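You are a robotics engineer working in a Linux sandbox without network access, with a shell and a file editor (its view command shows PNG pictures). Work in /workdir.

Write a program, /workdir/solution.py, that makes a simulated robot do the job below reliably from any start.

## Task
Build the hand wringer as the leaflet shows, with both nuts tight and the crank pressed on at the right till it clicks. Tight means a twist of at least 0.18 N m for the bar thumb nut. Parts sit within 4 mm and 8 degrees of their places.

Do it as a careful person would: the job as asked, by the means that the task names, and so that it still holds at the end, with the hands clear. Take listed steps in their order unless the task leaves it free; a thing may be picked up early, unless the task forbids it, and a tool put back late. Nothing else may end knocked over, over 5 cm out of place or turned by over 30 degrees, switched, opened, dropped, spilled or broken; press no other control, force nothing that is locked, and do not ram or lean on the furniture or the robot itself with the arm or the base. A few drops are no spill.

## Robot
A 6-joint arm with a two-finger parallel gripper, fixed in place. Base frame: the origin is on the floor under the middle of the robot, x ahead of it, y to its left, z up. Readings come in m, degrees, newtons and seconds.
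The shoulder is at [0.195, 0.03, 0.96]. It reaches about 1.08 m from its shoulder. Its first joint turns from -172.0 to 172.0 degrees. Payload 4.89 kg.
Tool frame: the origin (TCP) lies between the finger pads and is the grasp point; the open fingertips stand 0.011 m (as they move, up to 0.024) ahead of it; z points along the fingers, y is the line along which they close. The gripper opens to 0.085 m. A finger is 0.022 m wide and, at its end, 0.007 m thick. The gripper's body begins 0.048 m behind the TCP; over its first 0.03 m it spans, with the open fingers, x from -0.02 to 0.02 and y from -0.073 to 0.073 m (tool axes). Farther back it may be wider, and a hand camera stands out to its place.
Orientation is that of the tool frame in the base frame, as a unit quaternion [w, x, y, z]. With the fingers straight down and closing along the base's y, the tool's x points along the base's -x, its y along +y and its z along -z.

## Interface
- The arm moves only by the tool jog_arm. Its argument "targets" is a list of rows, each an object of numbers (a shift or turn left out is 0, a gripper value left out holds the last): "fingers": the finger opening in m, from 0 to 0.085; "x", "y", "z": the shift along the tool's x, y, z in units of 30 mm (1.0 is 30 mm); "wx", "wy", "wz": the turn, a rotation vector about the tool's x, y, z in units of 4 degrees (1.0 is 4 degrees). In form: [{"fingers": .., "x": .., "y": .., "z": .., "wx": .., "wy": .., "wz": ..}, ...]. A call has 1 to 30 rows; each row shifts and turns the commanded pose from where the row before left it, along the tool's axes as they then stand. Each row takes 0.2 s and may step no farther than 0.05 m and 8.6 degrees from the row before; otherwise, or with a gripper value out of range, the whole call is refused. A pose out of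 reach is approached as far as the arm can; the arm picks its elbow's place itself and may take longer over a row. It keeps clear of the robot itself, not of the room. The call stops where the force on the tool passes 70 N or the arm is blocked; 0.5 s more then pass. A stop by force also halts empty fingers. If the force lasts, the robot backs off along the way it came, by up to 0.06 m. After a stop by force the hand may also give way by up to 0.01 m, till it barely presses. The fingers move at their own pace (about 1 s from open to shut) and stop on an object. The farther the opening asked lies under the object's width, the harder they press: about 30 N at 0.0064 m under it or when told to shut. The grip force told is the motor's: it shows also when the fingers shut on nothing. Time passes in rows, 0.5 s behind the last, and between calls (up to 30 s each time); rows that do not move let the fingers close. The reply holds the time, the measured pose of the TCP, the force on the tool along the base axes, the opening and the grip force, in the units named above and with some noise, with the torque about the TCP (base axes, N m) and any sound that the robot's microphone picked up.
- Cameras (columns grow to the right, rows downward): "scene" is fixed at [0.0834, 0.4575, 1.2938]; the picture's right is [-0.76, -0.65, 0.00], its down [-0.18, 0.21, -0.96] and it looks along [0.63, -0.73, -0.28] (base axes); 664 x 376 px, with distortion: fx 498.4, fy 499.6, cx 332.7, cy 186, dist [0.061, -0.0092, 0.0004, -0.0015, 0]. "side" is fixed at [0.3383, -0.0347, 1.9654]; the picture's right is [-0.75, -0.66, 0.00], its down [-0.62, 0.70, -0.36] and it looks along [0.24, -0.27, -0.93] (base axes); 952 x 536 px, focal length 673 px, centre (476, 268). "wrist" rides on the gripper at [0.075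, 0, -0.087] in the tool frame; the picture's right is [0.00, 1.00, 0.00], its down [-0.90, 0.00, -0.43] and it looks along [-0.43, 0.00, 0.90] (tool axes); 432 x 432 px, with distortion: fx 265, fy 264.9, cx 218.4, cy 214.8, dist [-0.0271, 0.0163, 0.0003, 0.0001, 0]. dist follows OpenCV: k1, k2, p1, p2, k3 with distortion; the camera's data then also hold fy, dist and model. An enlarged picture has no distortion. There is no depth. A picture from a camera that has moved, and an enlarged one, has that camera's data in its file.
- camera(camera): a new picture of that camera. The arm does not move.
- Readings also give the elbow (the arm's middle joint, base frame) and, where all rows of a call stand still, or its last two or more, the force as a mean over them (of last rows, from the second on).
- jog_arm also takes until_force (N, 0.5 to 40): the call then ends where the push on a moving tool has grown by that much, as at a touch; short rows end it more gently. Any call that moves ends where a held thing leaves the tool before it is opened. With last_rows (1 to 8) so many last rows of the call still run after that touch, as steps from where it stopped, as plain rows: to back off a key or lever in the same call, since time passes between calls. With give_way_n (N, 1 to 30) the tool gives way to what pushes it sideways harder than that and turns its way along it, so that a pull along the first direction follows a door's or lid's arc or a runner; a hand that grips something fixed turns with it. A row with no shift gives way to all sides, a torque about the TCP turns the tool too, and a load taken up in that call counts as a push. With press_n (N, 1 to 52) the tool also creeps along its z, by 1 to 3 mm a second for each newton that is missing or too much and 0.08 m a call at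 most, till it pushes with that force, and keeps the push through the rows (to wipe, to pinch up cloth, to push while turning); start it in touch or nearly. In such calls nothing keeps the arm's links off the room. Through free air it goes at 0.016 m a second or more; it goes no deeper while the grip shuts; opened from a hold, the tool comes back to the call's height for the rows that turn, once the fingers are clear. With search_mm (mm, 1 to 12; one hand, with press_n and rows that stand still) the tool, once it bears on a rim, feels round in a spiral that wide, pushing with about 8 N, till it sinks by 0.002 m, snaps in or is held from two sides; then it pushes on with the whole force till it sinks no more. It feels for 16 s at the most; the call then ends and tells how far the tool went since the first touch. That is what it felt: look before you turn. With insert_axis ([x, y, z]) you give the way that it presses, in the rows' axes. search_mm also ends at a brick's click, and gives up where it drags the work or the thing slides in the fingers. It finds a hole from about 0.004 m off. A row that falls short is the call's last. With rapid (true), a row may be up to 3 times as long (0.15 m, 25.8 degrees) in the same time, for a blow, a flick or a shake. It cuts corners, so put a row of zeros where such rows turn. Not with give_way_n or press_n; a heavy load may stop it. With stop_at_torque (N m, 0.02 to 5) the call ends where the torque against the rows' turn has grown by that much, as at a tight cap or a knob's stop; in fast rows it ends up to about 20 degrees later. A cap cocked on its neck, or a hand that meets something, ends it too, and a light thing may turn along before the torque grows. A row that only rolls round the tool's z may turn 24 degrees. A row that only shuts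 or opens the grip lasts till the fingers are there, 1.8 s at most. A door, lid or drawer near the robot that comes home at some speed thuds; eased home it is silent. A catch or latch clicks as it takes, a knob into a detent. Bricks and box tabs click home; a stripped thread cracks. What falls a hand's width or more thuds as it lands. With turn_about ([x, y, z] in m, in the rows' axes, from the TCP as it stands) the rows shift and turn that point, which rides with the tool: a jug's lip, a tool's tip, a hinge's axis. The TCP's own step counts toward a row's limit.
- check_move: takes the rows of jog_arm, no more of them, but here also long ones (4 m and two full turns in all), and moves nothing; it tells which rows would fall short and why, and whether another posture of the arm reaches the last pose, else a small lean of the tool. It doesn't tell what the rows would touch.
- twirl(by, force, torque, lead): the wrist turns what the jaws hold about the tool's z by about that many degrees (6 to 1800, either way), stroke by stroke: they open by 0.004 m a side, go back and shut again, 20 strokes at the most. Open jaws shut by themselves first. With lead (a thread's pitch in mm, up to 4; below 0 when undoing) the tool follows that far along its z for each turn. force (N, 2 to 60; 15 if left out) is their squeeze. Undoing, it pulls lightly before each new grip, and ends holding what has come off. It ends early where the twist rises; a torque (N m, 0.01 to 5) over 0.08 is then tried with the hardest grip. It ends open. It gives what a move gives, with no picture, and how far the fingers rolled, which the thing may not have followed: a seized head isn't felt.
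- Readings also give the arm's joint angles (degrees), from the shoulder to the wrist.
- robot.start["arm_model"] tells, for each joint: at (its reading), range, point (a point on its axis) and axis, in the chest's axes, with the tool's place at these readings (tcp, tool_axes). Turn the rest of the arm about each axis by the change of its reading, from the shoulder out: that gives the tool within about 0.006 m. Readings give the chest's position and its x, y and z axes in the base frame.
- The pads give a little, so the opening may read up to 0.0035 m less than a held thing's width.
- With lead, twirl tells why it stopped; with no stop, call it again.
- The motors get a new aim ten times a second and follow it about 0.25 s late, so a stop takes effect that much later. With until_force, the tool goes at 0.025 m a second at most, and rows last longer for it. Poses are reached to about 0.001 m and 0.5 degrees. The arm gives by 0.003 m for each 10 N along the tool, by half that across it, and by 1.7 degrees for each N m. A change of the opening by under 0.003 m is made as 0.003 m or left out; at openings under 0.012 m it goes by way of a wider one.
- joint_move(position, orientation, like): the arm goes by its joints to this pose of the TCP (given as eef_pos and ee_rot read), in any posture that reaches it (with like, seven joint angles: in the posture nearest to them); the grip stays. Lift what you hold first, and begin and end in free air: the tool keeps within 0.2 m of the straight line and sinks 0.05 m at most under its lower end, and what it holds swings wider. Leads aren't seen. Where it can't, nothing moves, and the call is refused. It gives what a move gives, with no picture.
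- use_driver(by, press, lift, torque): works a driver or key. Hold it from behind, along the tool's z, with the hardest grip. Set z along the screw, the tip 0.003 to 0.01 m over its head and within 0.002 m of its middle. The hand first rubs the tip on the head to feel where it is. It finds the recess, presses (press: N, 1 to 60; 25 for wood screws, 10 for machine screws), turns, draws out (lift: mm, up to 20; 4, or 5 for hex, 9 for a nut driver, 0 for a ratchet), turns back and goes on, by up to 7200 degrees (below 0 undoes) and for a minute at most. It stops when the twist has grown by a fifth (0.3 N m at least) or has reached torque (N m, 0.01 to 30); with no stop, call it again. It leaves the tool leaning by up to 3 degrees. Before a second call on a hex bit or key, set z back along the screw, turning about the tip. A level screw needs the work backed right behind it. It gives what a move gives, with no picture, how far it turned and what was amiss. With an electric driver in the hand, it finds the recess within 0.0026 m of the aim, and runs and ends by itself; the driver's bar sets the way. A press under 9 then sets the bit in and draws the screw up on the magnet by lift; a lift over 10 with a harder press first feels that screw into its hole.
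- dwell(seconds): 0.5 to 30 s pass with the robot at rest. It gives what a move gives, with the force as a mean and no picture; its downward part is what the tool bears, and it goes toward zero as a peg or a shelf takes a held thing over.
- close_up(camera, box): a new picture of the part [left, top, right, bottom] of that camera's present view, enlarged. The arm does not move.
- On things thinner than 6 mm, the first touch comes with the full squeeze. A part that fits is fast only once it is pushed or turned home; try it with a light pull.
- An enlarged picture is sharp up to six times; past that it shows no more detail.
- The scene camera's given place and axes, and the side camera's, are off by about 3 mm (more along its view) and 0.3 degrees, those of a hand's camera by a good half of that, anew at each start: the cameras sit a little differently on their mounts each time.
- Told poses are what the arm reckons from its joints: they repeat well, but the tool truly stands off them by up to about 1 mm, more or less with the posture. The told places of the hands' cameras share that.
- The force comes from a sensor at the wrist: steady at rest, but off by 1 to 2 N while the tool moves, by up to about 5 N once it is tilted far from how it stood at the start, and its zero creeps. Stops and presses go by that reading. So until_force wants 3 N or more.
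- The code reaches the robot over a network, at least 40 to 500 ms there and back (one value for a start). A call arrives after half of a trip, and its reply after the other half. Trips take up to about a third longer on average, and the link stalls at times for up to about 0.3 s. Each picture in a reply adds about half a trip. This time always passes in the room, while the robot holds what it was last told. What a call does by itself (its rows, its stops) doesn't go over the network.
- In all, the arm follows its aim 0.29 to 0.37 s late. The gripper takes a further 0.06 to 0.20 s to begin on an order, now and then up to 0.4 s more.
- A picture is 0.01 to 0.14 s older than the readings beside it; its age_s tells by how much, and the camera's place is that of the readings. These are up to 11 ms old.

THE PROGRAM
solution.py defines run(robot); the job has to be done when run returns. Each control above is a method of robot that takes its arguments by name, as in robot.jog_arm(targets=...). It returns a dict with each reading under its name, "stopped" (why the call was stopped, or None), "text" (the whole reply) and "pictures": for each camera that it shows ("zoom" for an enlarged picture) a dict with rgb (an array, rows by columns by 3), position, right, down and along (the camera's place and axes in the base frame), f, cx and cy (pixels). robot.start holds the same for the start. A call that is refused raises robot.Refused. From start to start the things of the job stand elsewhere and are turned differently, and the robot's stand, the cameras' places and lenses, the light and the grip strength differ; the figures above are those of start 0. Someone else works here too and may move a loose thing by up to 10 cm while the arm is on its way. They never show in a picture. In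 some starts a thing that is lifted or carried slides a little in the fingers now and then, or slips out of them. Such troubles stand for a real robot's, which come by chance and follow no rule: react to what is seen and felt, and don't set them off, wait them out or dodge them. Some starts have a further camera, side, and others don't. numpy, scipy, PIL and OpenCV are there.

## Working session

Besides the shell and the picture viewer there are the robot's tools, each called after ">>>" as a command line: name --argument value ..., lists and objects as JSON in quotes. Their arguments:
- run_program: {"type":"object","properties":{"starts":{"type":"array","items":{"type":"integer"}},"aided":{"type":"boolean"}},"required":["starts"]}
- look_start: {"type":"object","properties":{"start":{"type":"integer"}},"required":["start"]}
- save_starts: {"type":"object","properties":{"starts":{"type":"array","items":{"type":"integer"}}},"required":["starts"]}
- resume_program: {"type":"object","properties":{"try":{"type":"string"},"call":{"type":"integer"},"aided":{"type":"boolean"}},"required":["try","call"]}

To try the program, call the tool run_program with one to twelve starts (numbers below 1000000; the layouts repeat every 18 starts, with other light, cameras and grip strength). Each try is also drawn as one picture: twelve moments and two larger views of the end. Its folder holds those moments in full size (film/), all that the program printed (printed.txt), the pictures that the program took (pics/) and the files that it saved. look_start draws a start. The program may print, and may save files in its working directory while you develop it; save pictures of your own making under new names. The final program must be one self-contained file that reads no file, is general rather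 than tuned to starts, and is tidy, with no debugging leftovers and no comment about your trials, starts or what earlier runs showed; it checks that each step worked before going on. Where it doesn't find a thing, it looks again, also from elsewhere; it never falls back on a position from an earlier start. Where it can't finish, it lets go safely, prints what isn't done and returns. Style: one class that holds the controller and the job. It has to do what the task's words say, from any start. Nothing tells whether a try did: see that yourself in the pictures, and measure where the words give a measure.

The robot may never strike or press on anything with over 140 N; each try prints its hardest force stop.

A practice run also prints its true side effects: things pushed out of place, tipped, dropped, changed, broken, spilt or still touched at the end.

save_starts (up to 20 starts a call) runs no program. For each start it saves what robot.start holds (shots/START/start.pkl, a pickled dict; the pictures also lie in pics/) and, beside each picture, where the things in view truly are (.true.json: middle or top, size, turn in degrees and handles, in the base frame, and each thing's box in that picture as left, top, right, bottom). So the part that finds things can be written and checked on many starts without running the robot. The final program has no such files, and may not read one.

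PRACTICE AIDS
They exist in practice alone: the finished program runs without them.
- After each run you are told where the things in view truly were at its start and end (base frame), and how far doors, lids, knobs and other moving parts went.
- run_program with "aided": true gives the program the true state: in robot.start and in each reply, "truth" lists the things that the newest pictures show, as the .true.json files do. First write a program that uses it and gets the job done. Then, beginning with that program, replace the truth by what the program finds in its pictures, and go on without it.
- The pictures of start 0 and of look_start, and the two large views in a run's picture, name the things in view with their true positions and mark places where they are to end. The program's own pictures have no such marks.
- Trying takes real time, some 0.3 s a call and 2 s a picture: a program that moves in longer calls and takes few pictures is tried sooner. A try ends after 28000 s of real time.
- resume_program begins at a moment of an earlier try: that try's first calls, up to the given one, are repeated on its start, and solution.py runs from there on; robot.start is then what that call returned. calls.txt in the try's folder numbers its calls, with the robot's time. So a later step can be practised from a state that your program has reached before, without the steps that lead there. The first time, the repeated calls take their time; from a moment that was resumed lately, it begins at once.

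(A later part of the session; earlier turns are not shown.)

```bash
cd /workdir/dev; cat geo.py parts.py kit.py
```

```text
from functools import lru_cache
from itertools import product, takewhile
from types import SimpleNamespace

import cv2
import numpy as np
from scipy.ndimage import map_coordinates
from scipy.spatial import ConvexHull
from scipy.spatial.distance import cdist
from scipy.spatial.transform import Rotation

X, Y, Z = np.eye(3)


# ---------------------------------------------------------------- poses (4 x 4, millimetres)

def unit(v):
    return v / np.maximum(np.linalg.norm(v, axis=-1, keepdims=True), 1e-12)


def pose(place=(0, 0, 0), axes=np.eye(3)):
    T = np.eye(4)
    T[:3, :3], T[:3, 3] = axes, place
    return T


def shift(x=0.0, y=0.0, z=0.0):
    return pose((x, y, z))


def turn(axis, degrees):
    return pose(axes=Rotation.from_rotvec(unit(np.asarray(axis, float)) * np.radians(degrees)).as_matrix())


def inv(T):
    return pose(-T[:3, :3].T @ T[:3, 3], T[:3, :3].T)


def apply(T, points):
    return np.asarray(points, float) @ T[:3, :3].T + T[:3, 3]


def small(step):
    """The pose of a shift (mm) and a rotation vector (rad)."""
    return pose(step[:3], Rotation.from_rotvec(step[3:]).as_matrix())


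def between(A, B):
    """The shift and rotation vector, in A's axes, that lead from A to B."""
    D = inv(A) @ B
    return np.r_[D[:3, 3], Rotation.from_matrix(D[:3, :3]).as_rotvec()]


def apart(A, B):
    """Distance (mm) and angle (degrees) between two poses."""
    step = between(A, B)
    return np.linalg.norm(step[:3]), np.degrees(np.linalg.norm(step[3:]))


# ---------------------------------------------------------------- shapes made of convex pieces

def piece(points, paint, bevel=0.0):
    points = np.asarray(points, float)
    hull = ConvexHull(points)
    faces = hull.equations
    same = np.abs(faces[:, None] - faces[None]).max(axis=2) < 1e-6
    first = same.argmax(axis=1)
    edges = []
    for i, others in enumerate(hull.neighbors):
        for k, j in enumerate(others):
            if i < j and first[i] != first[j]:
                a, b = points[np.delete(hull.simplices[i], k)]
                edges.append((a, b, faces[i, :3], faces[j, :3]))
    return SimpleNamespace(corners=points[hull.vertices], planes=faces[np.unique(first)],
                           edges=np.array(edges), paint=paint, bevel=bevel)


def box(xs, ys, zs, paint, bevel=0.0):
    return piece([(x, y, z) for x in xs for y in ys for z in zs], paint, bevel)


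def prism(outline, ys, paint, bevel=0.0):
    """An outline of (x, z) points drawn out along y."""
    return piece([(x, y, z) for x, z in outline for y in ys], paint, bevel)


def lathe(profile, paint, at=np.eye(4), sides=24, bevel=0.0):
    """A convex profile of (radius, z) points turned about the z axis of a pose."""
    angles = np.arange(sides) * 2 * np.pi / sides
    points = [(r * np.cos(a), r * np.sin(a), z) for r, z in profile for a in angles]
    return piece(apply(at, points), paint, bevel)


def shape(pieces):
    corners = np.vstack([p.corners for p in pieces])
    counts = [len(p.planes) for p in pieces]
    edges = np.vstack([p.edges for p in pieces])
    dots = np.vstack([np.linspace(a, b, int(min(np.linalg.norm(b - a) / 3, 60)) + 2) for a, b in edges[:, :2]])
    return SimpleNamespace(
        pieces=pieces, hull=corners[ConvexHull(corners).vertices],
        dots=dots[np.unique(np.round(dots / 1.5), axis=0, return_index=True)[1]],
        low=corners.min(axis=0), high=corners.max(axis=0),
        centre=(corners.min(axis=0) + corners.max(axis=0)) / 2,
        radius=np.linalg.norm(np.ptp(corners, axis=0)) / 2,
        planes=np.vstack([p.planes for p in pieces]), starts=np.cumsum([0] + counts[:-1]),
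        edges=edges, owner=np.concatenate([np.full(len(p.edges), i) for i, p in enumerate(pieces)]),
        bevel=np.array([p.bevel for p in pieces]), paints=np.array([p.paint for p in pieces]))


def distance(solid, points):
    """A lower bound of each point's distance from a solid; negative inside."""
    heights = points @ solid.planes[:, :3].T + solid.planes[:, 3]
    return np.maximum.reduceat(heights, solid.starts, axis=1).min(axis=1)


def gap(one, A, other, B, enough=15.0):
    """The gap between two placed solids, told up to `enough`."""
    if np.linalg.norm(apply(A, one.centre) - apply(B, other.centre)) > one.radius + other.radius + enough:
        return enough
    least = enough
    for source, target, T in ((one, other, inv(B) @ A), (other, one, inv(A) @ B)):
        points = apply(T, source.dots)
        points = points[((points > target.low - least) & (points < target.high + least)).all(axis=1)]
        if len(points):
            least = min(least, distance(target, points).min())
    return least


def cast(solid, eye, rays):
    """How far each ray runs before it enters the solid, and through which piece and face normal."""
    slope = rays @ solid.planes[:, :3].T
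    slope[np.abs(slope) < 1e-9] = 1e-9
    reach = -(solid.planes[:, :3] @ eye + solid.planes[:, 3]) / slope
    inward = np.where(slope < 0, reach, -np.inf)
    enter = np.maximum.reduceat(inward, solid.starts, axis=1)
    leave = np.minimum.reduceat(np.where(slope > 0, reach, np.inf), solid.starts, axis=1)
    enter[(enter > leave) | (enter < 0)] = np.inf
    depth = enter.min(axis=1)
    return depth, enter.argmin(axis=1), solid.planes[(inward == depth[:, None]).argmax(axis=1), :3]


def project(view, points):
    """Pixels of points given in the camera's axes."""
    return points[..., :2] / np.maximum(points[..., 2:], 1e-6) * view.f + view.centre


def outline(solid, T, view, hiders=(), spacing=5.0):
    """Points on the edges that a view shows of a solid. All poses are in the camera's axes."""
    eye = inv(T)[:3, 3]
    a, b, n1, n2 = solid.edges.transpose(1, 0, 2)
    front1, front2 = ((eye - a) * n1).sum(axis=1) > 0, ((eye - a) * n2).sum(axis=1) > 0
    bend = (n1 * n2).sum(axis=1)
    rim = front1 != front2
    keep = np.flatnonzero(rim | (front1 & front2 & (bend < 0.83)))
    lengths = np.linalg.norm(project(view, apply(T, a[keep])) - project(view, apply(T, b[keep])), axis=1)
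    counts = np.clip(np.floor(lengths / spacing + 0.6), 0, 200).astype(int)
    edge = np.repeat(keep, counts)
    share = (np.arange(len(edge)) - np.repeat(np.cumsum(counts) - counts, counts) + 0.5) / np.repeat(counts, counts)
    sharp = a[edge] + (b - a)[edge] * share[:, None]
    along, mean = unit(b - a)[edge], (n1 + n2)[edge]
    across = unit(np.cross(along, sharp - eye))
    across *= np.where((across * mean).sum(axis=1) < 0, -1, 1)[:, None]
    bevel = solid.bevel[solid.owner[edge]][:, None]
    points = sharp - bevel * mean / (1 + bend[edge, None]) + bevel * np.where(rim[edge, None], across, unit(mean))
    pixels = project(view, apply(T, points))
    seen = (pixels > 4).all(axis=1) & (pixels < view.size - 5).all(axis=1)
    depth = np.linalg.norm(sharp - eye, axis=1)
    side = across * (1.5 * depth / view.f)[:, None]
    index = np.flatnonzero(seen)
    inner, outer = (cast(solid, eye, unit(sharp[index] + s * side[index] - eye)) for s in (-1, 1))
    own = solid.owner[edge[index]]
    covered = cast(solid, eye, unit(sharp[index] - eye))[0] < depth[index] - 0.3
    flush = (np.isfinite(outer[0]) & ((inner[2] * outer[2]).sum(axis=1) > 0.98)
             & (solid.paints[inner[1]] == solid.paints[outer[1]])
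             & (np.abs(np.minimum(inner[0], 1e5) - outer[0]) < 4.0))
    seen[index] = ~covered & ~flush & (inner[1] == own)
    free = np.zeros(len(edge), bool)
    free[index] = ~np.isfinite(outer[0])
    for other, place in hiders:
        index = np.flatnonzero(seen)
        into = inv(place) @ T
        start = apply(into, eye)
        for s in (-2, 2):
            reach = cast(other, start, unit(apply(into, sharp[index] + s * side[index]) - start))[0]
            seen[index[reach < depth[index] + 0.5]] = False
    normals = unit(project(view, apply(T, points + 0.01 * across)) - pixels)
    tangents = unit(project(view, apply(T, points + 0.01 * along)) - pixels)
    normals = unit(normals - tangents * (normals * tangents).sum(axis=1, keepdims=True))
    soft = ~rim[edge] & (bevel[:, 0] > 0)
    return SimpleNamespace(points=points[seen], pixels=pixels[seen], normals=normals[seen], free=free[seen],
                           weight=np.where(soft, 0.35, 1.0)[seen], paint=solid.paints[solid.owner[edge]][seen],
                           edge=edge[seen], share=share[seen])


def edge_offsets(view, line, reach):
    """For each outline point: up to three colour steps across it, as (offset in px, strength)."""
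    steps = np.arange(-reach - 2, reach + 3)
    tangents = line.normals[:, ::-1] * (1, -1)
    profile = 0
    for side in (-1.5, 0, 1.5):
        at = (line.pixels + side * tangents)[:, None] + steps[:, None] * line.normals[:, None]
        at = at.astype(np.float32)
        profile = profile + cv2.remap(view.tone, at[..., 0], at[..., 1], cv2.INTER_LINEAR,
                                      borderMode=cv2.BORDER_REPLICATE) / 3
    rise = np.linalg.norm(profile[:, 2:] - profile[:, :-2], axis=2)
    left, mid, right = rise[:, :-2], rise[:, 1:-1], rise[:, 2:]
    peaks = np.where((mid > left) & (mid >= right), mid, 0)
    best = np.argsort(-peaks, axis=1)[:, :3]
    left, mid, right, peaks = (np.take_along_axis(v, best, axis=1) for v in (left, mid, right, peaks))
    fine = np.clip(0.5 * (left - right) / np.minimum(left - 2 * mid + right, -1e-6), -0.5, 0.5)
    return best - reach + fine, peaks


def make_view(picture):
    rgb = np.ascontiguousarray(picture['rgb'])
    axes = Rotation.from_matrix(np.c_[picture['right'], picture['down'], picture['along']]).as_matrix()
    smooth = cv2.GaussianBlur(rgb.astype(np.float32), (0, 0), 0.8)
    return SimpleNamespace(rgb=rgb, smooth=smooth, tone=np.sqrt(smooth + 4), f=picture['f'],
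                           centre=np.array([picture['cx'], picture['cy']]) - 0.5, size=np.array(rgb.shape[1::-1]),
                           told=pose(1000 * np.asarray(picture['position']), axes))


# ---------------------------------------------------------------- the kit, in the axes of the built wringer:
# x from front to back, y along the rollers to the left, z up from the work board

ALONG_Y = turn(X, -90)
SIDES = (1, -1)


def frame_shape():
    pieces = [box((-58, 58), (-110, 110), (3, 15), 'green', 2.0)]
    for s in SIDES:
        ys = (83 * s, 97 * s)
        pieces.append(box((41 * s, 45 * s), (-60, 60), (14, 18.5), 'green', 0.8))
        pieces.append(prism([(-52, 15), (52, 15), (33, 49.6), (-33, 49.6)], ys, 'green'))
        for t in SIDES:
            post = [(13 * t, 49.6), (33 * t, 49.6), (33 * t, 155), (15.5 * t, 155), (13 * t, 152)]
            pieces.append(prism(post, ys, 'green', 0.5))
        pieces.append(lathe([(3, 155), (3, 175.6), (2.3, 176.4)], 'steel', shift(-23 * s, 90 * s), 16))
    return shape(pieces)


def pan_shape():
    pieces = [box((-37.5, 37.5), (-79.5, 79.5), (0, 2.2), 'steel')]
    for s in SIDES:
        pieces.append(box((37.5 * s, 39.9 * s), (-78, 78), (0, 18), 'steel', 1.1))
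        pieces.append(box((-36, 36), (79.5 * s, 81.9 * s), (0, 18), 'steel', 1.1))
        for t in SIDES:
            corner = [(37.5, 78), (39.9, 78), (38.8, 80.8), (36, 81.9), (36, 79.5)]
            pieces.append(piece([(x * s, y * t, z) for x, y in corner for z in (0, 17.7)], 'steel', 0.3))
    return shape(pieces)


def bearing_shape():
    pieces = [box((-12.5, 12.5), (-7.6, 7.6), (0, 13.8), 'wood')]
    for s in SIDES:
        pieces.append(box((-17.4, 17.4), (7.6 * s, 11.6 * s), (0, 13.7), 'wood', 0.6))
        wall = [(6.4 * s, 13.8), (12.5 * s, 13.8), (12.5 * s, 26.8), (9 * s, 26.8), (6.4 * s, 21.8)]
        pieces.append(prism(wall, (-11.55, 11.55), 'wood', 0.3))
    return shape(pieces)


def pressure_block_shape():
    return shape([box((-12.5, 12.5), (-7.6, 7.6), (0, 21.9), 'black'),
                  lathe([(7.5, 21.9), (8.55, 28), (7.55, 33.9)], 'yellow', sides=20)]
                 + [box((-17.4, 17.4), (7.6 * s, 11.6 * s), (0, 21.9), 'black', 0.7) for s in SIDES])


def drive_roller_shape():
    return shape([lathe([(19, -77), (19, 77)], 'cream', ALONG_Y, 40),
                  lathe([(6, 77), (6, 103.6)], 'steel', ALONG_Y, 20),
                  lathe([(6, -109.5), (6, -77)], 'steel', ALONG_Y, 20),
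                  lathe([(4.8, -127.8), (4.8, -109.5)], 'steel', ALONG_Y, 20)])


def pressure_roller_shape():
    return shape([lathe([(19, -77), (19, 77)], 'red', ALONG_Y, 40)]
                 + [lathe([(6, 77 * s), (6, 83 * s)], 'steel', ALONG_Y, 12) for s in SIDES]
                 + [lathe([(12.4, 82.8 * s), (12.4, 98.8 * s)], 'brass', ALONG_Y, 28, 0.6) for s in SIDES])


def bar_shape():
    return shape([box((-31, 31), (-102, 102), (0, 10), 'green'), box((-8, 8), (-60, 60), (7, 25.6), 'green', 1.8)]
                 + [lathe([(3.7, -0.02), (3.7, 10.02)], 'hole', shift(-23 * s, 90 * s), 16) for s in SIDES])


def nut_shape():
    return shape([lathe([(13, -3.2), (13, 6.8)], 'brass', sides=32), lathe([(7, -6.8), (7, -3.2)], 'brass', bevel=0.5),
                  lathe([(3.3, -6.82), (3.3, 6.82)], 'hole')])


def crank_shape():
    """The bore opens towards +y at the origin, and the arm hangs down."""
    return shape([lathe([(12, -21), (12, 0)], 'red', ALONG_Y, 28, 0.8),
                  box((-7, 7), (-8.2, -0.1), (-55, -10), 'red', 1.2),
                  lathe([(4.9, -8.2), (7.6, -16), (9, -42), (5.9, -50)], 'wood', shift(z=-48) @ ALONG_Y, 16),
                  lathe([(5, -1), (5, 0.02)], 'hole', ALONG_Y, 20)])


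def fingertip(opening):
    """How far the fingertips stand ahead of the TCP."""
    return np.sqrt(57.5 ** 2 - (opening / 2 - 5.7) ** 2) - 33.2


def strut(a, b, radius, half_width):
    """A link of the gripper between two (y, z) points."""
    ring = radius * np.array([(np.cos(t), np.sin(t)) for t in np.arange(8) * np.pi / 4 + 0.1])
    return [(x, y, z) for y, z in np.vstack([a + ring, b + ring]) for x in (-half_width, half_width)]


@lru_cache(maxsize=None)
def hand_shape(opening):
    """The gripper with its camera and the arm's last joint, in the tool's axes."""
    half, tip = opening / 2, fingertip(opening)
    knuckle, heel = np.array([half + 7.5, tip - 44.5]), np.array([half + 25.5, tip - 51])
    swing = np.radians(46) * (1 - opening / 85)
    elbow = np.array([30.6, -83.5]) + 37.3 * np.array([np.cos(swing - 0.12), np.sin(swing - 0.12)])
    finger = [[(x, y, z) for x in (-11, 11) for y in (half, half + 7.3) for z in (tip - 37.5, tip)],
              [(x, half + y, tip + z) for x in (-8, 8) for y, z in ((7, -1), (11, -2), (14, -8), (15, -40), (7, -40))],
              strut(knuckle, heel, 6.5, 14), strut(knuckle, np.array([13.2, -77.5]), 6.5, 19.5),
              strut(heel, elbow, 6.5, 14), strut(elbow, np.array([30.6, -83.5]), 6.5, 10)]
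    pieces = [piece(np.array(points) * (1, s, 1), 'hand') for points in finger for s in SIDES]
    palm = [(x, y * s, z) for x in (-18, 18) for s in SIDES for y, z in ((14, -50), (22, -60), (42, -84), (38, -100))]
    return shape(pieces + [piece(palm, 'hand'), lathe([(38, -92), (38, -150)], 'hand', sides=12),
                           lathe([(42, -150), (42, -300)], 'hand', sides=12),
                           box((-56, -36), (-12, 12), (-112, -72), 'hand'),
                           prism([(36, -125), (36, -103), (61, -83), (88, -70), (103, -101), (75, -116)], (-18, 18), 'housing')])


BENCH = -12.0
BOARD = box((-215, 95), (-430, 370), (BENCH, 0), 'board')
LEAFLET = prism([(102, BENCH), (253, 255), (298, BENCH)], (-32, 392), 'leaflet')
GROUND = shape([BOARD, box((-250, 500), (-1100, 900), (-60, BENCH), 'bench')])
ROOM = shape([LEAFLET, box((235, 500), (-1100, 900), (BENCH, 260), 'stock'),
              box((215, 500), (-1100, 900), (490, 900), 'shelf'), box((330, 500), (-1100, 900), (0, 900), 'wall')])
WORK_AREA = shape([box((-252, 235), (-660, 520), (-40, 60), 'air')])
FRAME = frame_shape()


# ---------------------------------------------------------------- how the parts are held and where they go

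def patch(xs, ys, zs):
    return np.array(list(product(*(np.linspace(a, b, int((b - a) / 1.5) + 1) for a, b in (xs, ys, zs)))))


def pinches(closing, width, contact, middle, depths, offsets, angles, seats=True, cost=0.0):
    """Tool poses, in a part's axes, that bring the pads onto its contact points; the poorer the hold, the dearer."""
    grips = []
    for angle, side, depth, offset in product(angles, SIDES, depths, offsets):
        axes = turn(closing, angle)[:3, :3] @ np.c_[np.cross(Z, side * closing), side * closing, -Z]
        tip = middle + axes @ (offset, 0, depth)
        x, _, z = ((contact - tip) @ axes).T
        hold = np.sqrt(np.clip((11 - np.abs(x)) / 5, 0, 1) * np.clip(-z / 7, 0, 1) * (z > -37)).sum()
        grips.append(SimpleNamespace(pose=pose(tip - fingertip(width) * axes[:, 2], axes), width=width, hold=hold,
                                     cost=cost + 0.03 * abs(offset) + 0.01 * depth,
                                     seats=seats(angle, offset) if callable(seats) else seats))
    firmest = max(grip.hold for grip in grips)
    for grip in grips:
        grip.cost -= np.log(grip.hold / firmest + 1e-9)
    return [grip for grip in grips if grip.hold > 0.15 * firmest]


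def block_grips(height, flange, depths):
    """By the flanges' faces, as the block goes into its slot, or by the flanges' ends, to turn it over."""
    every, offsets = range(0, 360, 15), range(-8, 9, 4)
    faces = np.vstack([patch((-17, 17), (0, 0), (0, flange))]
                      + [patch((x, x + 5), (0, 0), (flange, height)) for x in (-12, 7) if height > flange])
    ends = np.vstack([patch((0, 0), (y, y + 3), (0, flange)) for y in (-11, 8)])
    return (pinches(Y, 23.2, faces, height / 2 * Z, depths, offsets, every,
                    lambda angle, offset: min(angle, 360 - angle) <= 45 and abs(offset) <= 4)
            + pinches(X, 34.8, ends, flange / 2 * Z, range(-6, 11, 2), offsets, every, False, 0.3))


def long_grips(width, heights, reach, depths, angles, end=0):
    """Across a long part, in its middle or up to some way off it; towards its ends only to move it elsewhere."""
    end = max(end, reach)
    contact = patch((0, 0), (-end - 11, end + 11), heights)
    return [grip for offset in [0] + [side * offset for offset in range(12, end + 1, 11) for side in SIDES]
            for grip in pinches(X, width, contact, offset * Y + np.mean(heights) * Z, depths, [0], angles,
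                                abs(offset) <= reach, 0.03 * abs(offset))]


def nut_grips():
    return pinches(Y, 25.5, patch((0, 0), (0, 0), (-3, 6.5)), 0 * Z, np.arange(-2, 9), np.arange(-6, 7, 1.5),
                   range(0, 360, 15), lambda angle, offset: angle == 0 and offset == 0)


def crank_grips():
    """By the hub, to press it on, or by the handle, to stand it on its back."""
    return (pinches(X, 24, patch((0, 0), (-21, 0), (0, 0)), -10.5 * Y, range(0, 11, 2), range(-6, 7, 3),
                    range(0, 360, 5))
            + [SimpleNamespace(**dict(vars(grip), pose=shift(0, -36, -48) @ turn(Y, 90) @ grip.pose)) for grip in
               pinches(X, 17.6, patch((0, 0), (-10, 8), (0, 0)), 0 * Z, range(0, 11, 2), range(-6, 7, 3),
                       range(0, 360, 15), False)])


def spins(axis, degrees):
    return [turn(axis, angle) for angle in degrees]


def kind(solid, paints, count, rests, grips, alike=(np.eye(4),), axle=None, ready=Z, crisp=0.5, wobble=0):
    """A kind of part: the paints to find it by, its number in the kit, how it can lie (side up, degrees of yaw),
    its grips, the turns that leave it alike, the axis that it is round about, the side up that it is taken from,
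    the least share of its edges that a picture of it shows, and how far more than others it may move in a grip."""
    sides = [up for up in (X, -X, Y, -Y, Z, -Z)
             if any(np.allclose(up, apply(spin, rest)) for rest, _ in rests for spin in alike)]
    return SimpleNamespace(solid=solid, paints=paints, count=count, rests=tuple(rests), grips=grips, alike=alike,
                           sides=sides, axle=axle, ready=ready, crisp=crisp, wobble=wobble)


BLOCK_RESTS = (Z, 180), (-Z, 180), (X, 360), (Y, 360)
END_FOR_END = spins(Z, (0, 180))
ROLLER_GRIPS = long_grips(38, (0, 0), 34, (7, 9), (0, 15, -15, 30, -30), 67)
KINDS = {
    'pressure roller': kind(pressure_roller_shape(), ['red'], 1, [(Z, 180)], ROLLER_GRIPS, END_FOR_END, Y),
    'drive roller': kind(drive_roller_shape(), ['cream'], 1, [(Z, 360)], ROLLER_GRIPS, axle=Y),
    'top bar': kind(bar_shape(), ['green'], 1, [(Z, 180)],
                    long_grips(16, (11, 24), 45, (-4, -2, 0, 2, 5), (0, 10, -10, 20, -20, 30, -30, 40, -40)), END_FOR_END),
    'drip pan': kind(pan_shape(), ['steel'], 1, [(Z, 180)],
                     long_grips(80, (1, 17), 56, (-3, -1, 1, 3), (0, 10, -10, 15, -15, 20, -20)), END_FOR_END, crisp=0.45),
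    'crank': kind(crank_shape(), ['red'], 1, [(X, 360), (-X, 360), (-Y, 360), ((0, 1, -0.6), 360)], crank_grips(),
                  ready=-Y, wobble=(1.2, 0, 0, 0, 4, 0)),
    'pressure block': kind(pressure_block_shape(), ['yellow', 'black'], 2, BLOCK_RESTS,
                           block_grips(21.9, 21.9, range(-3, 10, 2)), END_FOR_END),
    'bearing block': kind(bearing_shape(), ['wood'], 2, BLOCK_RESTS, block_grips(26.8, 13.7, range(-3, 12, 2)),
                          END_FOR_END),
    'thumb nut': kind(nut_shape(), ['brass'], 2, [(Z, 1), (-Z, 1), (X, 360)], nut_grips(),
                      spins(Z, range(0, 360, 30)), Z, crisp=0.4)}
SHAPES = {name: KINDS[name].solid for name in KINDS}
SHAFT_END = shape(SHAPES['drive roller'].pieces[-1:])
CRADLES = shape([box((-24, 24), (y - 7, y + 7), (-23, -3), 'wood') for y in (-55, 55)])


def step(name, kind, seat, entry, stand_off, play, way=Z, drop=0, tilt=0, tolerance=2.8):
    """A step of the leaflet: the part's seat in the frame, how far out of it the part first meets its guide and is
    lined up, how closely, the way out, how far it may slide down by itself, its tilt to pass between the posts,
    and how far off its seat it may end."""
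    return SimpleNamespace(name=name, kind=kind, seat=seat, entry=entry, stand_off=stand_off, play=play, way=way,
                           drop=drop, tilt=tilt, tolerance=tolerance)


HANDS = ('left', 1), ('right', -1)
STEPS = ([step('drip pan', 'drip pan', shift(z=15), 98, 178, 0.9, tilt=24)]
         + [step(f'{hand} bearing block', 'bearing block', shift(0, 90 * s, 49.6), 105.4, 112, 0.35, drop=24)
            for hand, s in HANDS]
         + [step('drive roller', 'drive roller', shift(z=69.5), 26, 100, 0.6),
            step('pressure roller', 'pressure roller', shift(z=107.5), 60, 68, 0.45, tolerance=1.5)]
         + [step(f'{hand} pressure block', 'pressure block', shift(0, 90 * s, 119.9), 35, 42, 0.35) for hand, s in HANDS]
         + [step('top bar', 'top bar', shift(z=155), 21.4, 30, 0.45)]
         + [step(f'{hand} thumb nut', 'thumb nut', shift(-23 * s, 90 * s, 172.6), 10.6, 33, 0.35) for hand, s in HANDS]
         + [step('crank', 'crank', shift(0, -109.5, 69.5), 18.3, 30, 0.3, -Y)])
NUT_TORQUE = 0.28
NUDGES = (0, 0), (0, 0.7), (0, -0.7), (0.9, 0), (-0.9, 0), (0, 1.5), (0, -1.5), (1, 1), (-1, -1), (1, -1), (-1, 1)
```

```bash
cd /workdir/dev; cat vision.py
```

```text
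# ---------------------------------------------------------------- finding shapes in pictures

# Each paint from shade to highlight as log(red / green), log(blue / green) and log(green), all relative
# to the work board's colour, and how widely it scatters.
PAINTS = {'board': (0.016, [(0.02, -0.04, -0.8), (0.0, -0.01, -0.3), (0.0, 0.01, 0.3)]),
          'bench': (0.02, [(-0.06, 0.07, -0.7), (-0.085, 0.105, 0.0), (-0.09, 0.115, 0.4)]),
          'cream': (0.018, [(0.0, -0.11, -0.5), (0.0, -0.055, 0.1), (0.0, -0.035, 0.45)]),
          'steel': (0.025, [(-0.04, 0.05, -0.65), (-0.08, 0.15, -0.4), (-0.1, 0.168, 0.5)]),
          'black': (0.06, [(0.0, 0.02, -2.6), (-0.01, 0.05, -1.4), (-0.04, 0.11, -0.75)]),
          'green': (0.08, [(-0.3, -0.1, -1.7), (-0.55, -0.13, -0.9), (-0.27, -0.01, -0.2)]),
          'red': (0.09, [(0.7, -0.15, -1.7), (0.74, -0.07, -0.8), (0.5, 0.0, -0.3)]),
          'wood': (0.05, [(0.33, -0.45, -1.5), (0.23, -0.34, -0.4), (0.16, -0.1, -0.1)]),
          'brass': (0.06, [(0.22, -0.72, -0.8), (0.1, -0.52, 0.25), (0.0, -0.27, 0.48)]),
          'yellow': (0.1, [(0.12, -1.08, -1.0), (0.1, -1.05, -0.1), (0.07, -0.8, 0.25)])}


def paint_maps(view, board_colour):
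    """For each paint a map from -1 (surely not) to 1 (surely so), at half the picture's size if it is enlarged."""
    view.shrink = 1 if view.f < 600 else 2
    small_picture = cv2.resize(view.smooth, tuple(view.size // view.shrink), interpolation=cv2.INTER_AREA)
    r, g, b = np.moveaxis(np.log((small_picture + 6) / (np.float32(board_colour) + 6)), 2, 0)
    metric = np.float32([1, 1, 0.15])
    colours = np.stack([r - g, b - g, g], axis=2) * metric
    fits = []
    for scatter, nodes in PAINTS.values():
        nodes = np.float32(nodes) * metric
        nearest = np.inf
        for a, b in zip(nodes, nodes[1:]):
            off = colours - a
            off -= np.clip(off @ (b - a) / ((b - a) @ (b - a)), 0, 1)[..., None] * (b - a)
            nearest = np.minimum(nearest, np.einsum('ijk,ijk->ij', off, off))
        fits.append(-4 * np.log1p(nearest / np.float32(6 * scatter ** 2)) - np.float32(1.5 * np.log(scatter)))
    second, best = np.sort(fits + [np.full_like(g, -1.5)], axis=0)[-2:]
    view.paints = {name: np.clip((fit - np.where(fit == best, second, best)) / 2 + 0.2, -1, 1)
                   for name, fit in zip(PAINTS, fits)}


def silhouette(solid, T, view, size, corner=(0, 0), scale=1.0):
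    """A picture of which piece covers each pixel (-1: none), for a pose in the camera's axes."""
    picture = np.full(size, -1, np.int16)
    placed = [apply(T, p.corners) for p in solid.pieces]
    for i in np.argsort([-np.linalg.norm(points.mean(axis=0)) for points in placed]):
        points = placed[i][placed[i][:, 2] > 8]
        if solid.paints[i] not in ('hole', 'housing') and len(points) > 2:
            pixels = (project(view, points) + 0.5 - corner) * scale - 0.5
            cv2.fillConvexPoly(picture, cv2.convexHull(np.int32(np.round(pixels * 16))), int(i), shift=4)
    return picture


def knowing(view, solids):
    """The view with known solids taken out of its evidence: their colours prove nothing, and they may hide things."""
    paints = dict(view.paints)
    for solid, T in solids:
        covered = silhouette(solid, inv(view.eye) @ T, view, paints['board'].shape, scale=1 / view.shrink) >= 0
        covered = cv2.dilate(np.uint8(covered), np.ones((5, 5), np.uint8)) > 0
        own = set(solid.paints) | ({'black', 'steel'} if 'hand' in solid.paints else set())
        for name in paints if covered.any() else ():
            paints[name] = np.where(covered, np.maximum(paints[name], 0) * np.float32(name not in own), paints[name])
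    return SimpleNamespace(**dict(vars(view), paints=paints, hiders=view.hiders + list(solids)))


def colour_matcher(solid, views, middle, shifts):
    """A function that slides an orientation over places round `middle`: best pose, its score, share in sight."""
    paints = sorted(set(solid.paints) - {'hole'})
    cell = max(1.0, solid.radius / 40)
    patches = []
    for view in views:
        into = inv(view.eye)
        seen = apply(into, middle)
        scale = np.linalg.norm(seen) / view.f / cell * (seen[2] / np.linalg.norm(seen)) ** 2
        moves = (project(view, apply(into, middle + shifts)) - project(view, seen)) * scale
        half, play = int(1.25 * solid.radius / cell) + 6, int(np.abs(moves).max()) + 2
        corner = project(view, seen) - half / scale
        k = scale * view.shrink
        warp = np.c_[k * np.eye(2), play - corner * scale + k / 2 - 0.5]
        maps = [cv2.GaussianBlur(view.paints[paint], (0, 0), max(0.3, 0.4 / k)) for paint in paints]
        maps.append(np.max(maps + [0 * maps[0]], axis=0))
        patch = cv2.warpAffine(np.dstack(maps), warp, (2 * (half + play),) * 2)
        patches.append((view, into, patch, 2 * half, corner, scale, np.float32(moves + play)))
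    channel = np.array([paints.index(p) if p in paints else -1 for p in solid.paints] + [-1])

    def match(axes):
        T = pose(middle - axes @ solid.centre, axes)
        total, area = 0, 1e-6
        for view, into, patch, size, corner, scale, moves in patches:
            drawn = channel[silhouette(solid, into @ T, view, (size, size), corner, scale)]
            body = np.float32(drawn >= 0)
            template = np.dstack([np.float32(drawn == i) for i in range(len(paints))]
                                 + [0.7 * (body - cv2.dilate(body, np.ones((7, 7), np.uint8)))])
            scores = cv2.matchTemplate(patch, template, cv2.TM_CCORR)
            total = total + cv2.remap(scores, moves[None, :, 0], moves[None, :, 1], cv2.INTER_LINEAR)[0]
            area += body.sum()
        best = np.argmax(total)
        return SimpleNamespace(pose=pose(shifts[best]) @ T, score=total[best] * cell ** 2, colour=total[best] / area)
    return match


def grid(span, step, heights=(0,)):
    line = np.arange(-(span // step), span // step + 1) * step
    return np.array(list(product(line, line, heights)), float)


def colours_at(solid, T, views):
    return colour_matcher(solid, views, apply(T, solid.centre), grid(0, 1))(T[:3, :3])


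def differ(solid, A, B):
    """How far a solid at one pose sticks out of itself at another: nothing for a symmetry."""
    return max(distance(solid, apply(T, solid.hull)).max() for T in (inv(A) @ B, inv(B) @ A))


def best_distinct(solid, fits, count, spread):
    kept = []
    for fit in sorted(fits, key=lambda f: -f.score):
        if all(differ(solid, fit.pose, other.pose) > spread for other in kept):
            kept.append(fit)
            if len(kept) == count:
                break
    return kept


def upright(up):
    """A turn that brings a direction to the top."""
    up = unit(np.asarray(up, float))
    return turn(np.cross(up, Z) if abs(up[2]) < 0.999 else X, np.degrees(np.arccos(up[2])))


def resting(solid, up):
    """The pose of a solid that stands over the origin with a side up."""
    T = upright(up)
    return pose(-apply(T, solid.centre) * (1, 1, 0) - Z * apply(T, solid.hull)[:, 2].min()) @ T


def edge_terms(solid, T, view, eye, reach):
    """The picture's edges near a solid's outline: offsets (mm), their weights, and how a move changes them."""
    into = inv(eye)
    line = outline(solid, into @ T, view, [(other, into @ place) for other, place in view.hiders])
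    seen = apply(into @ T, line.points)
    per_pixel = seen[:, 2] / view.f
    if len(seen) < 3:
        return None
    offsets, strength = edge_offsets(view, line, int(np.clip(reach / per_pixel.mean(), 2, 40)) + 1)
    agree = np.ones_like(strength)
    for paint in set(line.paint[line.free]) & set(PAINTS):
        rows = line.free & (line.paint == paint)
        sides = []
        for side in (-3.5, 3.5):
            at = line.pixels[rows, None] + (offsets[rows] + side)[..., None] * line.normals[rows, None]
            at = np.float32((at + 0.5) / view.shrink - 0.5)
            sides.append(cv2.remap(view.paints[paint], at[..., 0], at[..., 1], cv2.INTER_LINEAR))
        agree[rows] = 0.3 + 0.7 * np.clip(sides[0] - sides[1], 0, 2)
    slope = np.c_[line.normals, -(line.normals * seen[:, :2]).sum(axis=1) / seen[:, 2]]
    own = slope @ (into @ T)[:3, :3]
    return (offsets * per_pixel[:, None], np.clip((strength - 0.1) / 0.5, 0, 1) * agree, line.weight, per_pixel,
            np.c_[own, np.cross(line.points - solid.centre, own)], -np.c_[slope, np.cross(seen, slope)])


def refine(solid, T, views, reaches, slack=(8, 8, 8, 25, 25, 25), view_slack=(0.3, 0.08), mount_slack=(0, 0)):
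    """Moves a pose till the solid's edges lie on the pictures' edges.

    The slacks tell how far (mm, degrees) the pose, each view's eye and the camera's mount may well be off.
    """
    start, middle = T, pose(solid.centre)
    spread = np.r_[slack, np.repeat(np.r_[mount_slack, view_slack * len(views)], 3)].reshape(-1, 2, 3)
    spread = (spread * np.array([[1], [np.radians(1)]])).ravel() + 1e-7
    moved = np.zeros((2 + len(views), 6))
    for reach in reaches:
        terms = []
        for i, view in enumerate(views):
            term = edge_terms(solid, T, view, view.eye @ small(moved[1]) @ small(moved[2 + i]), reach)
            if term:
                slopes = np.zeros((len(term[0]),) + moved.shape)
                slopes[:, 0], slopes[:, 1], slopes[:, 2 + i] = term[4], term[5], term[5]
                terms.append(term[:4] + (slopes.reshape(len(slopes), -1),))
        if not terms:
            return SimpleNamespace(pose=start, mount=np.eye(4), edges=0.0, count=0)
        offsets, weights, trust, per_pixel, slopes = map(np.concatenate, zip(*terms))
        step = np.zeros(moved.size)
        for share in (0.7, 0.5, 0.4, 0.3, 0.3):
            width = np.maximum(share * reach, 0.6 * per_pixel)[:, None]
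            near = weights / (1 + ((offsets - (slopes @ step)[:, None]) / width) ** 2) ** 2
            pick = np.arange(len(near)), near.argmax(axis=1)
            weight = near[pick] * trust / (3 * width[:, 0]) ** 2
            step = np.linalg.solve(slopes.T @ (slopes * weight[:, None]) + np.diag(spread ** -2.0),
                                   slopes.T @ (weight * offsets[pick]) - moved.ravel() / spread ** 2)
        T = T @ middle @ small(step[:6]) @ inv(middle)
        moved += step.reshape(moved.shape)
        moved[0] = between(start @ middle, T @ middle)
    miss = (offsets - (slopes @ step)[:, None]) / np.maximum(0.35, 1.3 * per_pixel)[:, None]
    hits = (np.minimum(weights * 2, 1) / (1 + miss ** 4)).max(axis=1)
    return SimpleNamespace(pose=T, mount=small(moved[1]), edges=hits @ trust / trust.sum(), count=trust.sum())


def rough_fit(solid, rests, views, point, span, heights=(0,), count=6):
    """The likeliest poses of a solid that rests near a point of the ground."""
    fits = []
    for up, turns in rests:
        base = upright(up)
        depth = apply(base, solid.centre)[2] - apply(base, solid.hull)[:, 2].min()
        match = colour_matcher(solid, views, point + depth * Z,
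                               grid(span, max(1.5, solid.radius / 40), heights))
        step = 20 if solid.radius < 50 else 7.5
        fits += [match((turn(Z, yaw) @ base)[:3, :3]) for yaw in np.arange(0, turns, step)]
    return best_distinct(solid, fits, count, 2.5)


def fine_fit(solid, views, fits):
    """Tilts and turns rough poses for the best colours, then takes the one whose edges also fit best."""
    middle = apply(fits[0].pose, solid.centre)
    match = colour_matcher(solid, views, middle, grid(7.5, 1.5, np.arange(-4, 5) * 1.5))
    fits = resting = sorted((match(fit.pose[:3, :3]) for fit in fits), key=lambda f: -f.score)
    for angle in (22, 14, 8) if solid.radius < 50 else (10, 5, 2.5):
        tries = [match((turn(axis * sign, angle) @ fit.pose)[:3, :3]) for fit in fits if fit.score > 0.5 * fits[0].score
                 for axis in (X, Y, Z, X + Y, X - Y) for sign in SIDES]
        fits = best_distinct(solid, fits + tries, 5, 3.5) or fits
    results = []
    for fit in fits + [fit for fit in resting[:3] if all(fit is not other for other in fits)]:
        if fit is fits[0] or fit.score > 0.75 * fits[0].score:
            result = refine(solid, fit.pose, views, (4, 3, 2, 1.3, 0.8))
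            tint = colours_at(solid, result.pose, views)
            results.append(result)
            result.colour = tint.colour
            result.score = tint.score / abs(fits[0].score) + (result.edges - 0.3) * result.count / (results[0].count + 1)
    global LAST; LAST=results  #DEV
    return max(results, key=lambda r: r.score)


def edge_fit(solid, views, fits):
    """Of many rough poses, the one that comes to fit the edges best: for where shadows mislead the colours."""
    fit = max((refine(solid, fit.pose, views, (4, 3, 2, 1.3, 0.8)) for fit in fits), key=lambda f: f.edges)
    fit.colour = colours_at(solid, fit.pose, views).colour
    return fit


def evidence(solid, T, views):
    """How well the edges and colours of some views bear out a solid close to a pose."""
    fit = refine(solid, T, views, (1.5, 0.8), (0.7, 0.7, 0.7, 0.5, 0.5, 0.5))
    return fit.edges + colours_at(solid, fit.pose, views).colour


def hot_spots(views, paints, points, radius):
    """The points in space, best first, that most of the views show in some paints."""
    total = np.zeros(len(points))
    for view in views:
        seen = apply(inv(view.eye), points)
        blur = 0.35 * radius * view.f / view.shrink / np.median(seen[:, 2])
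        paint = np.clip(np.max([view.paints[name] for name in paints], axis=0), 0, 1)
        u, v = ((project(view, seen) + 0.5) / view.shrink - 0.5).T
        total += np.sqrt(map_coordinates(cv2.GaussianBlur(paint, (0, 0), blur), (v, u), order=1) + 0.01)
    return scattered(points[np.argsort(-total)[:1500]], radius)


def blobs(view, paint, level, least_area):
    """Where the patches of a paint lie, taken to be at a level, if they cover at least an area (mm^2)."""
    mask = cv2.morphologyEx(np.uint8(view.paints[paint] > 0.3), cv2.MORPH_OPEN, np.ones((2, 2), np.uint8))
    _, _, stats, middles = cv2.connectedComponentsWithStats(mask)
    points = []
    for area, middle in zip(stats[1:, 4], middles[1:]):
        ray = view.eye[:3, :3] @ np.r_[((middle + 0.5) * view.shrink - 0.5 - view.centre) / view.f, 1]
        depth = (level - view.eye[2, 3]) / min(ray[2], -1e-3)
        if ray[2] < -0.3 and area * (view.shrink * depth / view.f) ** 2 > least_area:
            points.append(view.eye[:3, 3] + depth * ray)
    return points


def shows(view, point):
    """Whether a point lies within a view with nothing known in front of it."""
    seen = apply(inv(view.eye), point)
    pixel = project(view, seen)
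    return (seen[2] > 30 and (pixel > 5).all() and (pixel < view.size - 5).all()
            and all(cast(solid, apply(inv(T), view.eye[:3, 3]), unit(point - view.eye[:3, 3])[None] @ T[:3, :3])[0][0]
                    > np.linalg.norm(seen) - 5 for solid, T in view.hiders))


def scattered(points, spacing):
    """The points thinned out to a spacing."""
    kept = []
    for point in points:
        if all(np.linalg.norm(point - other) > spacing for other in kept):
            kept.append(point)
    return kept
```

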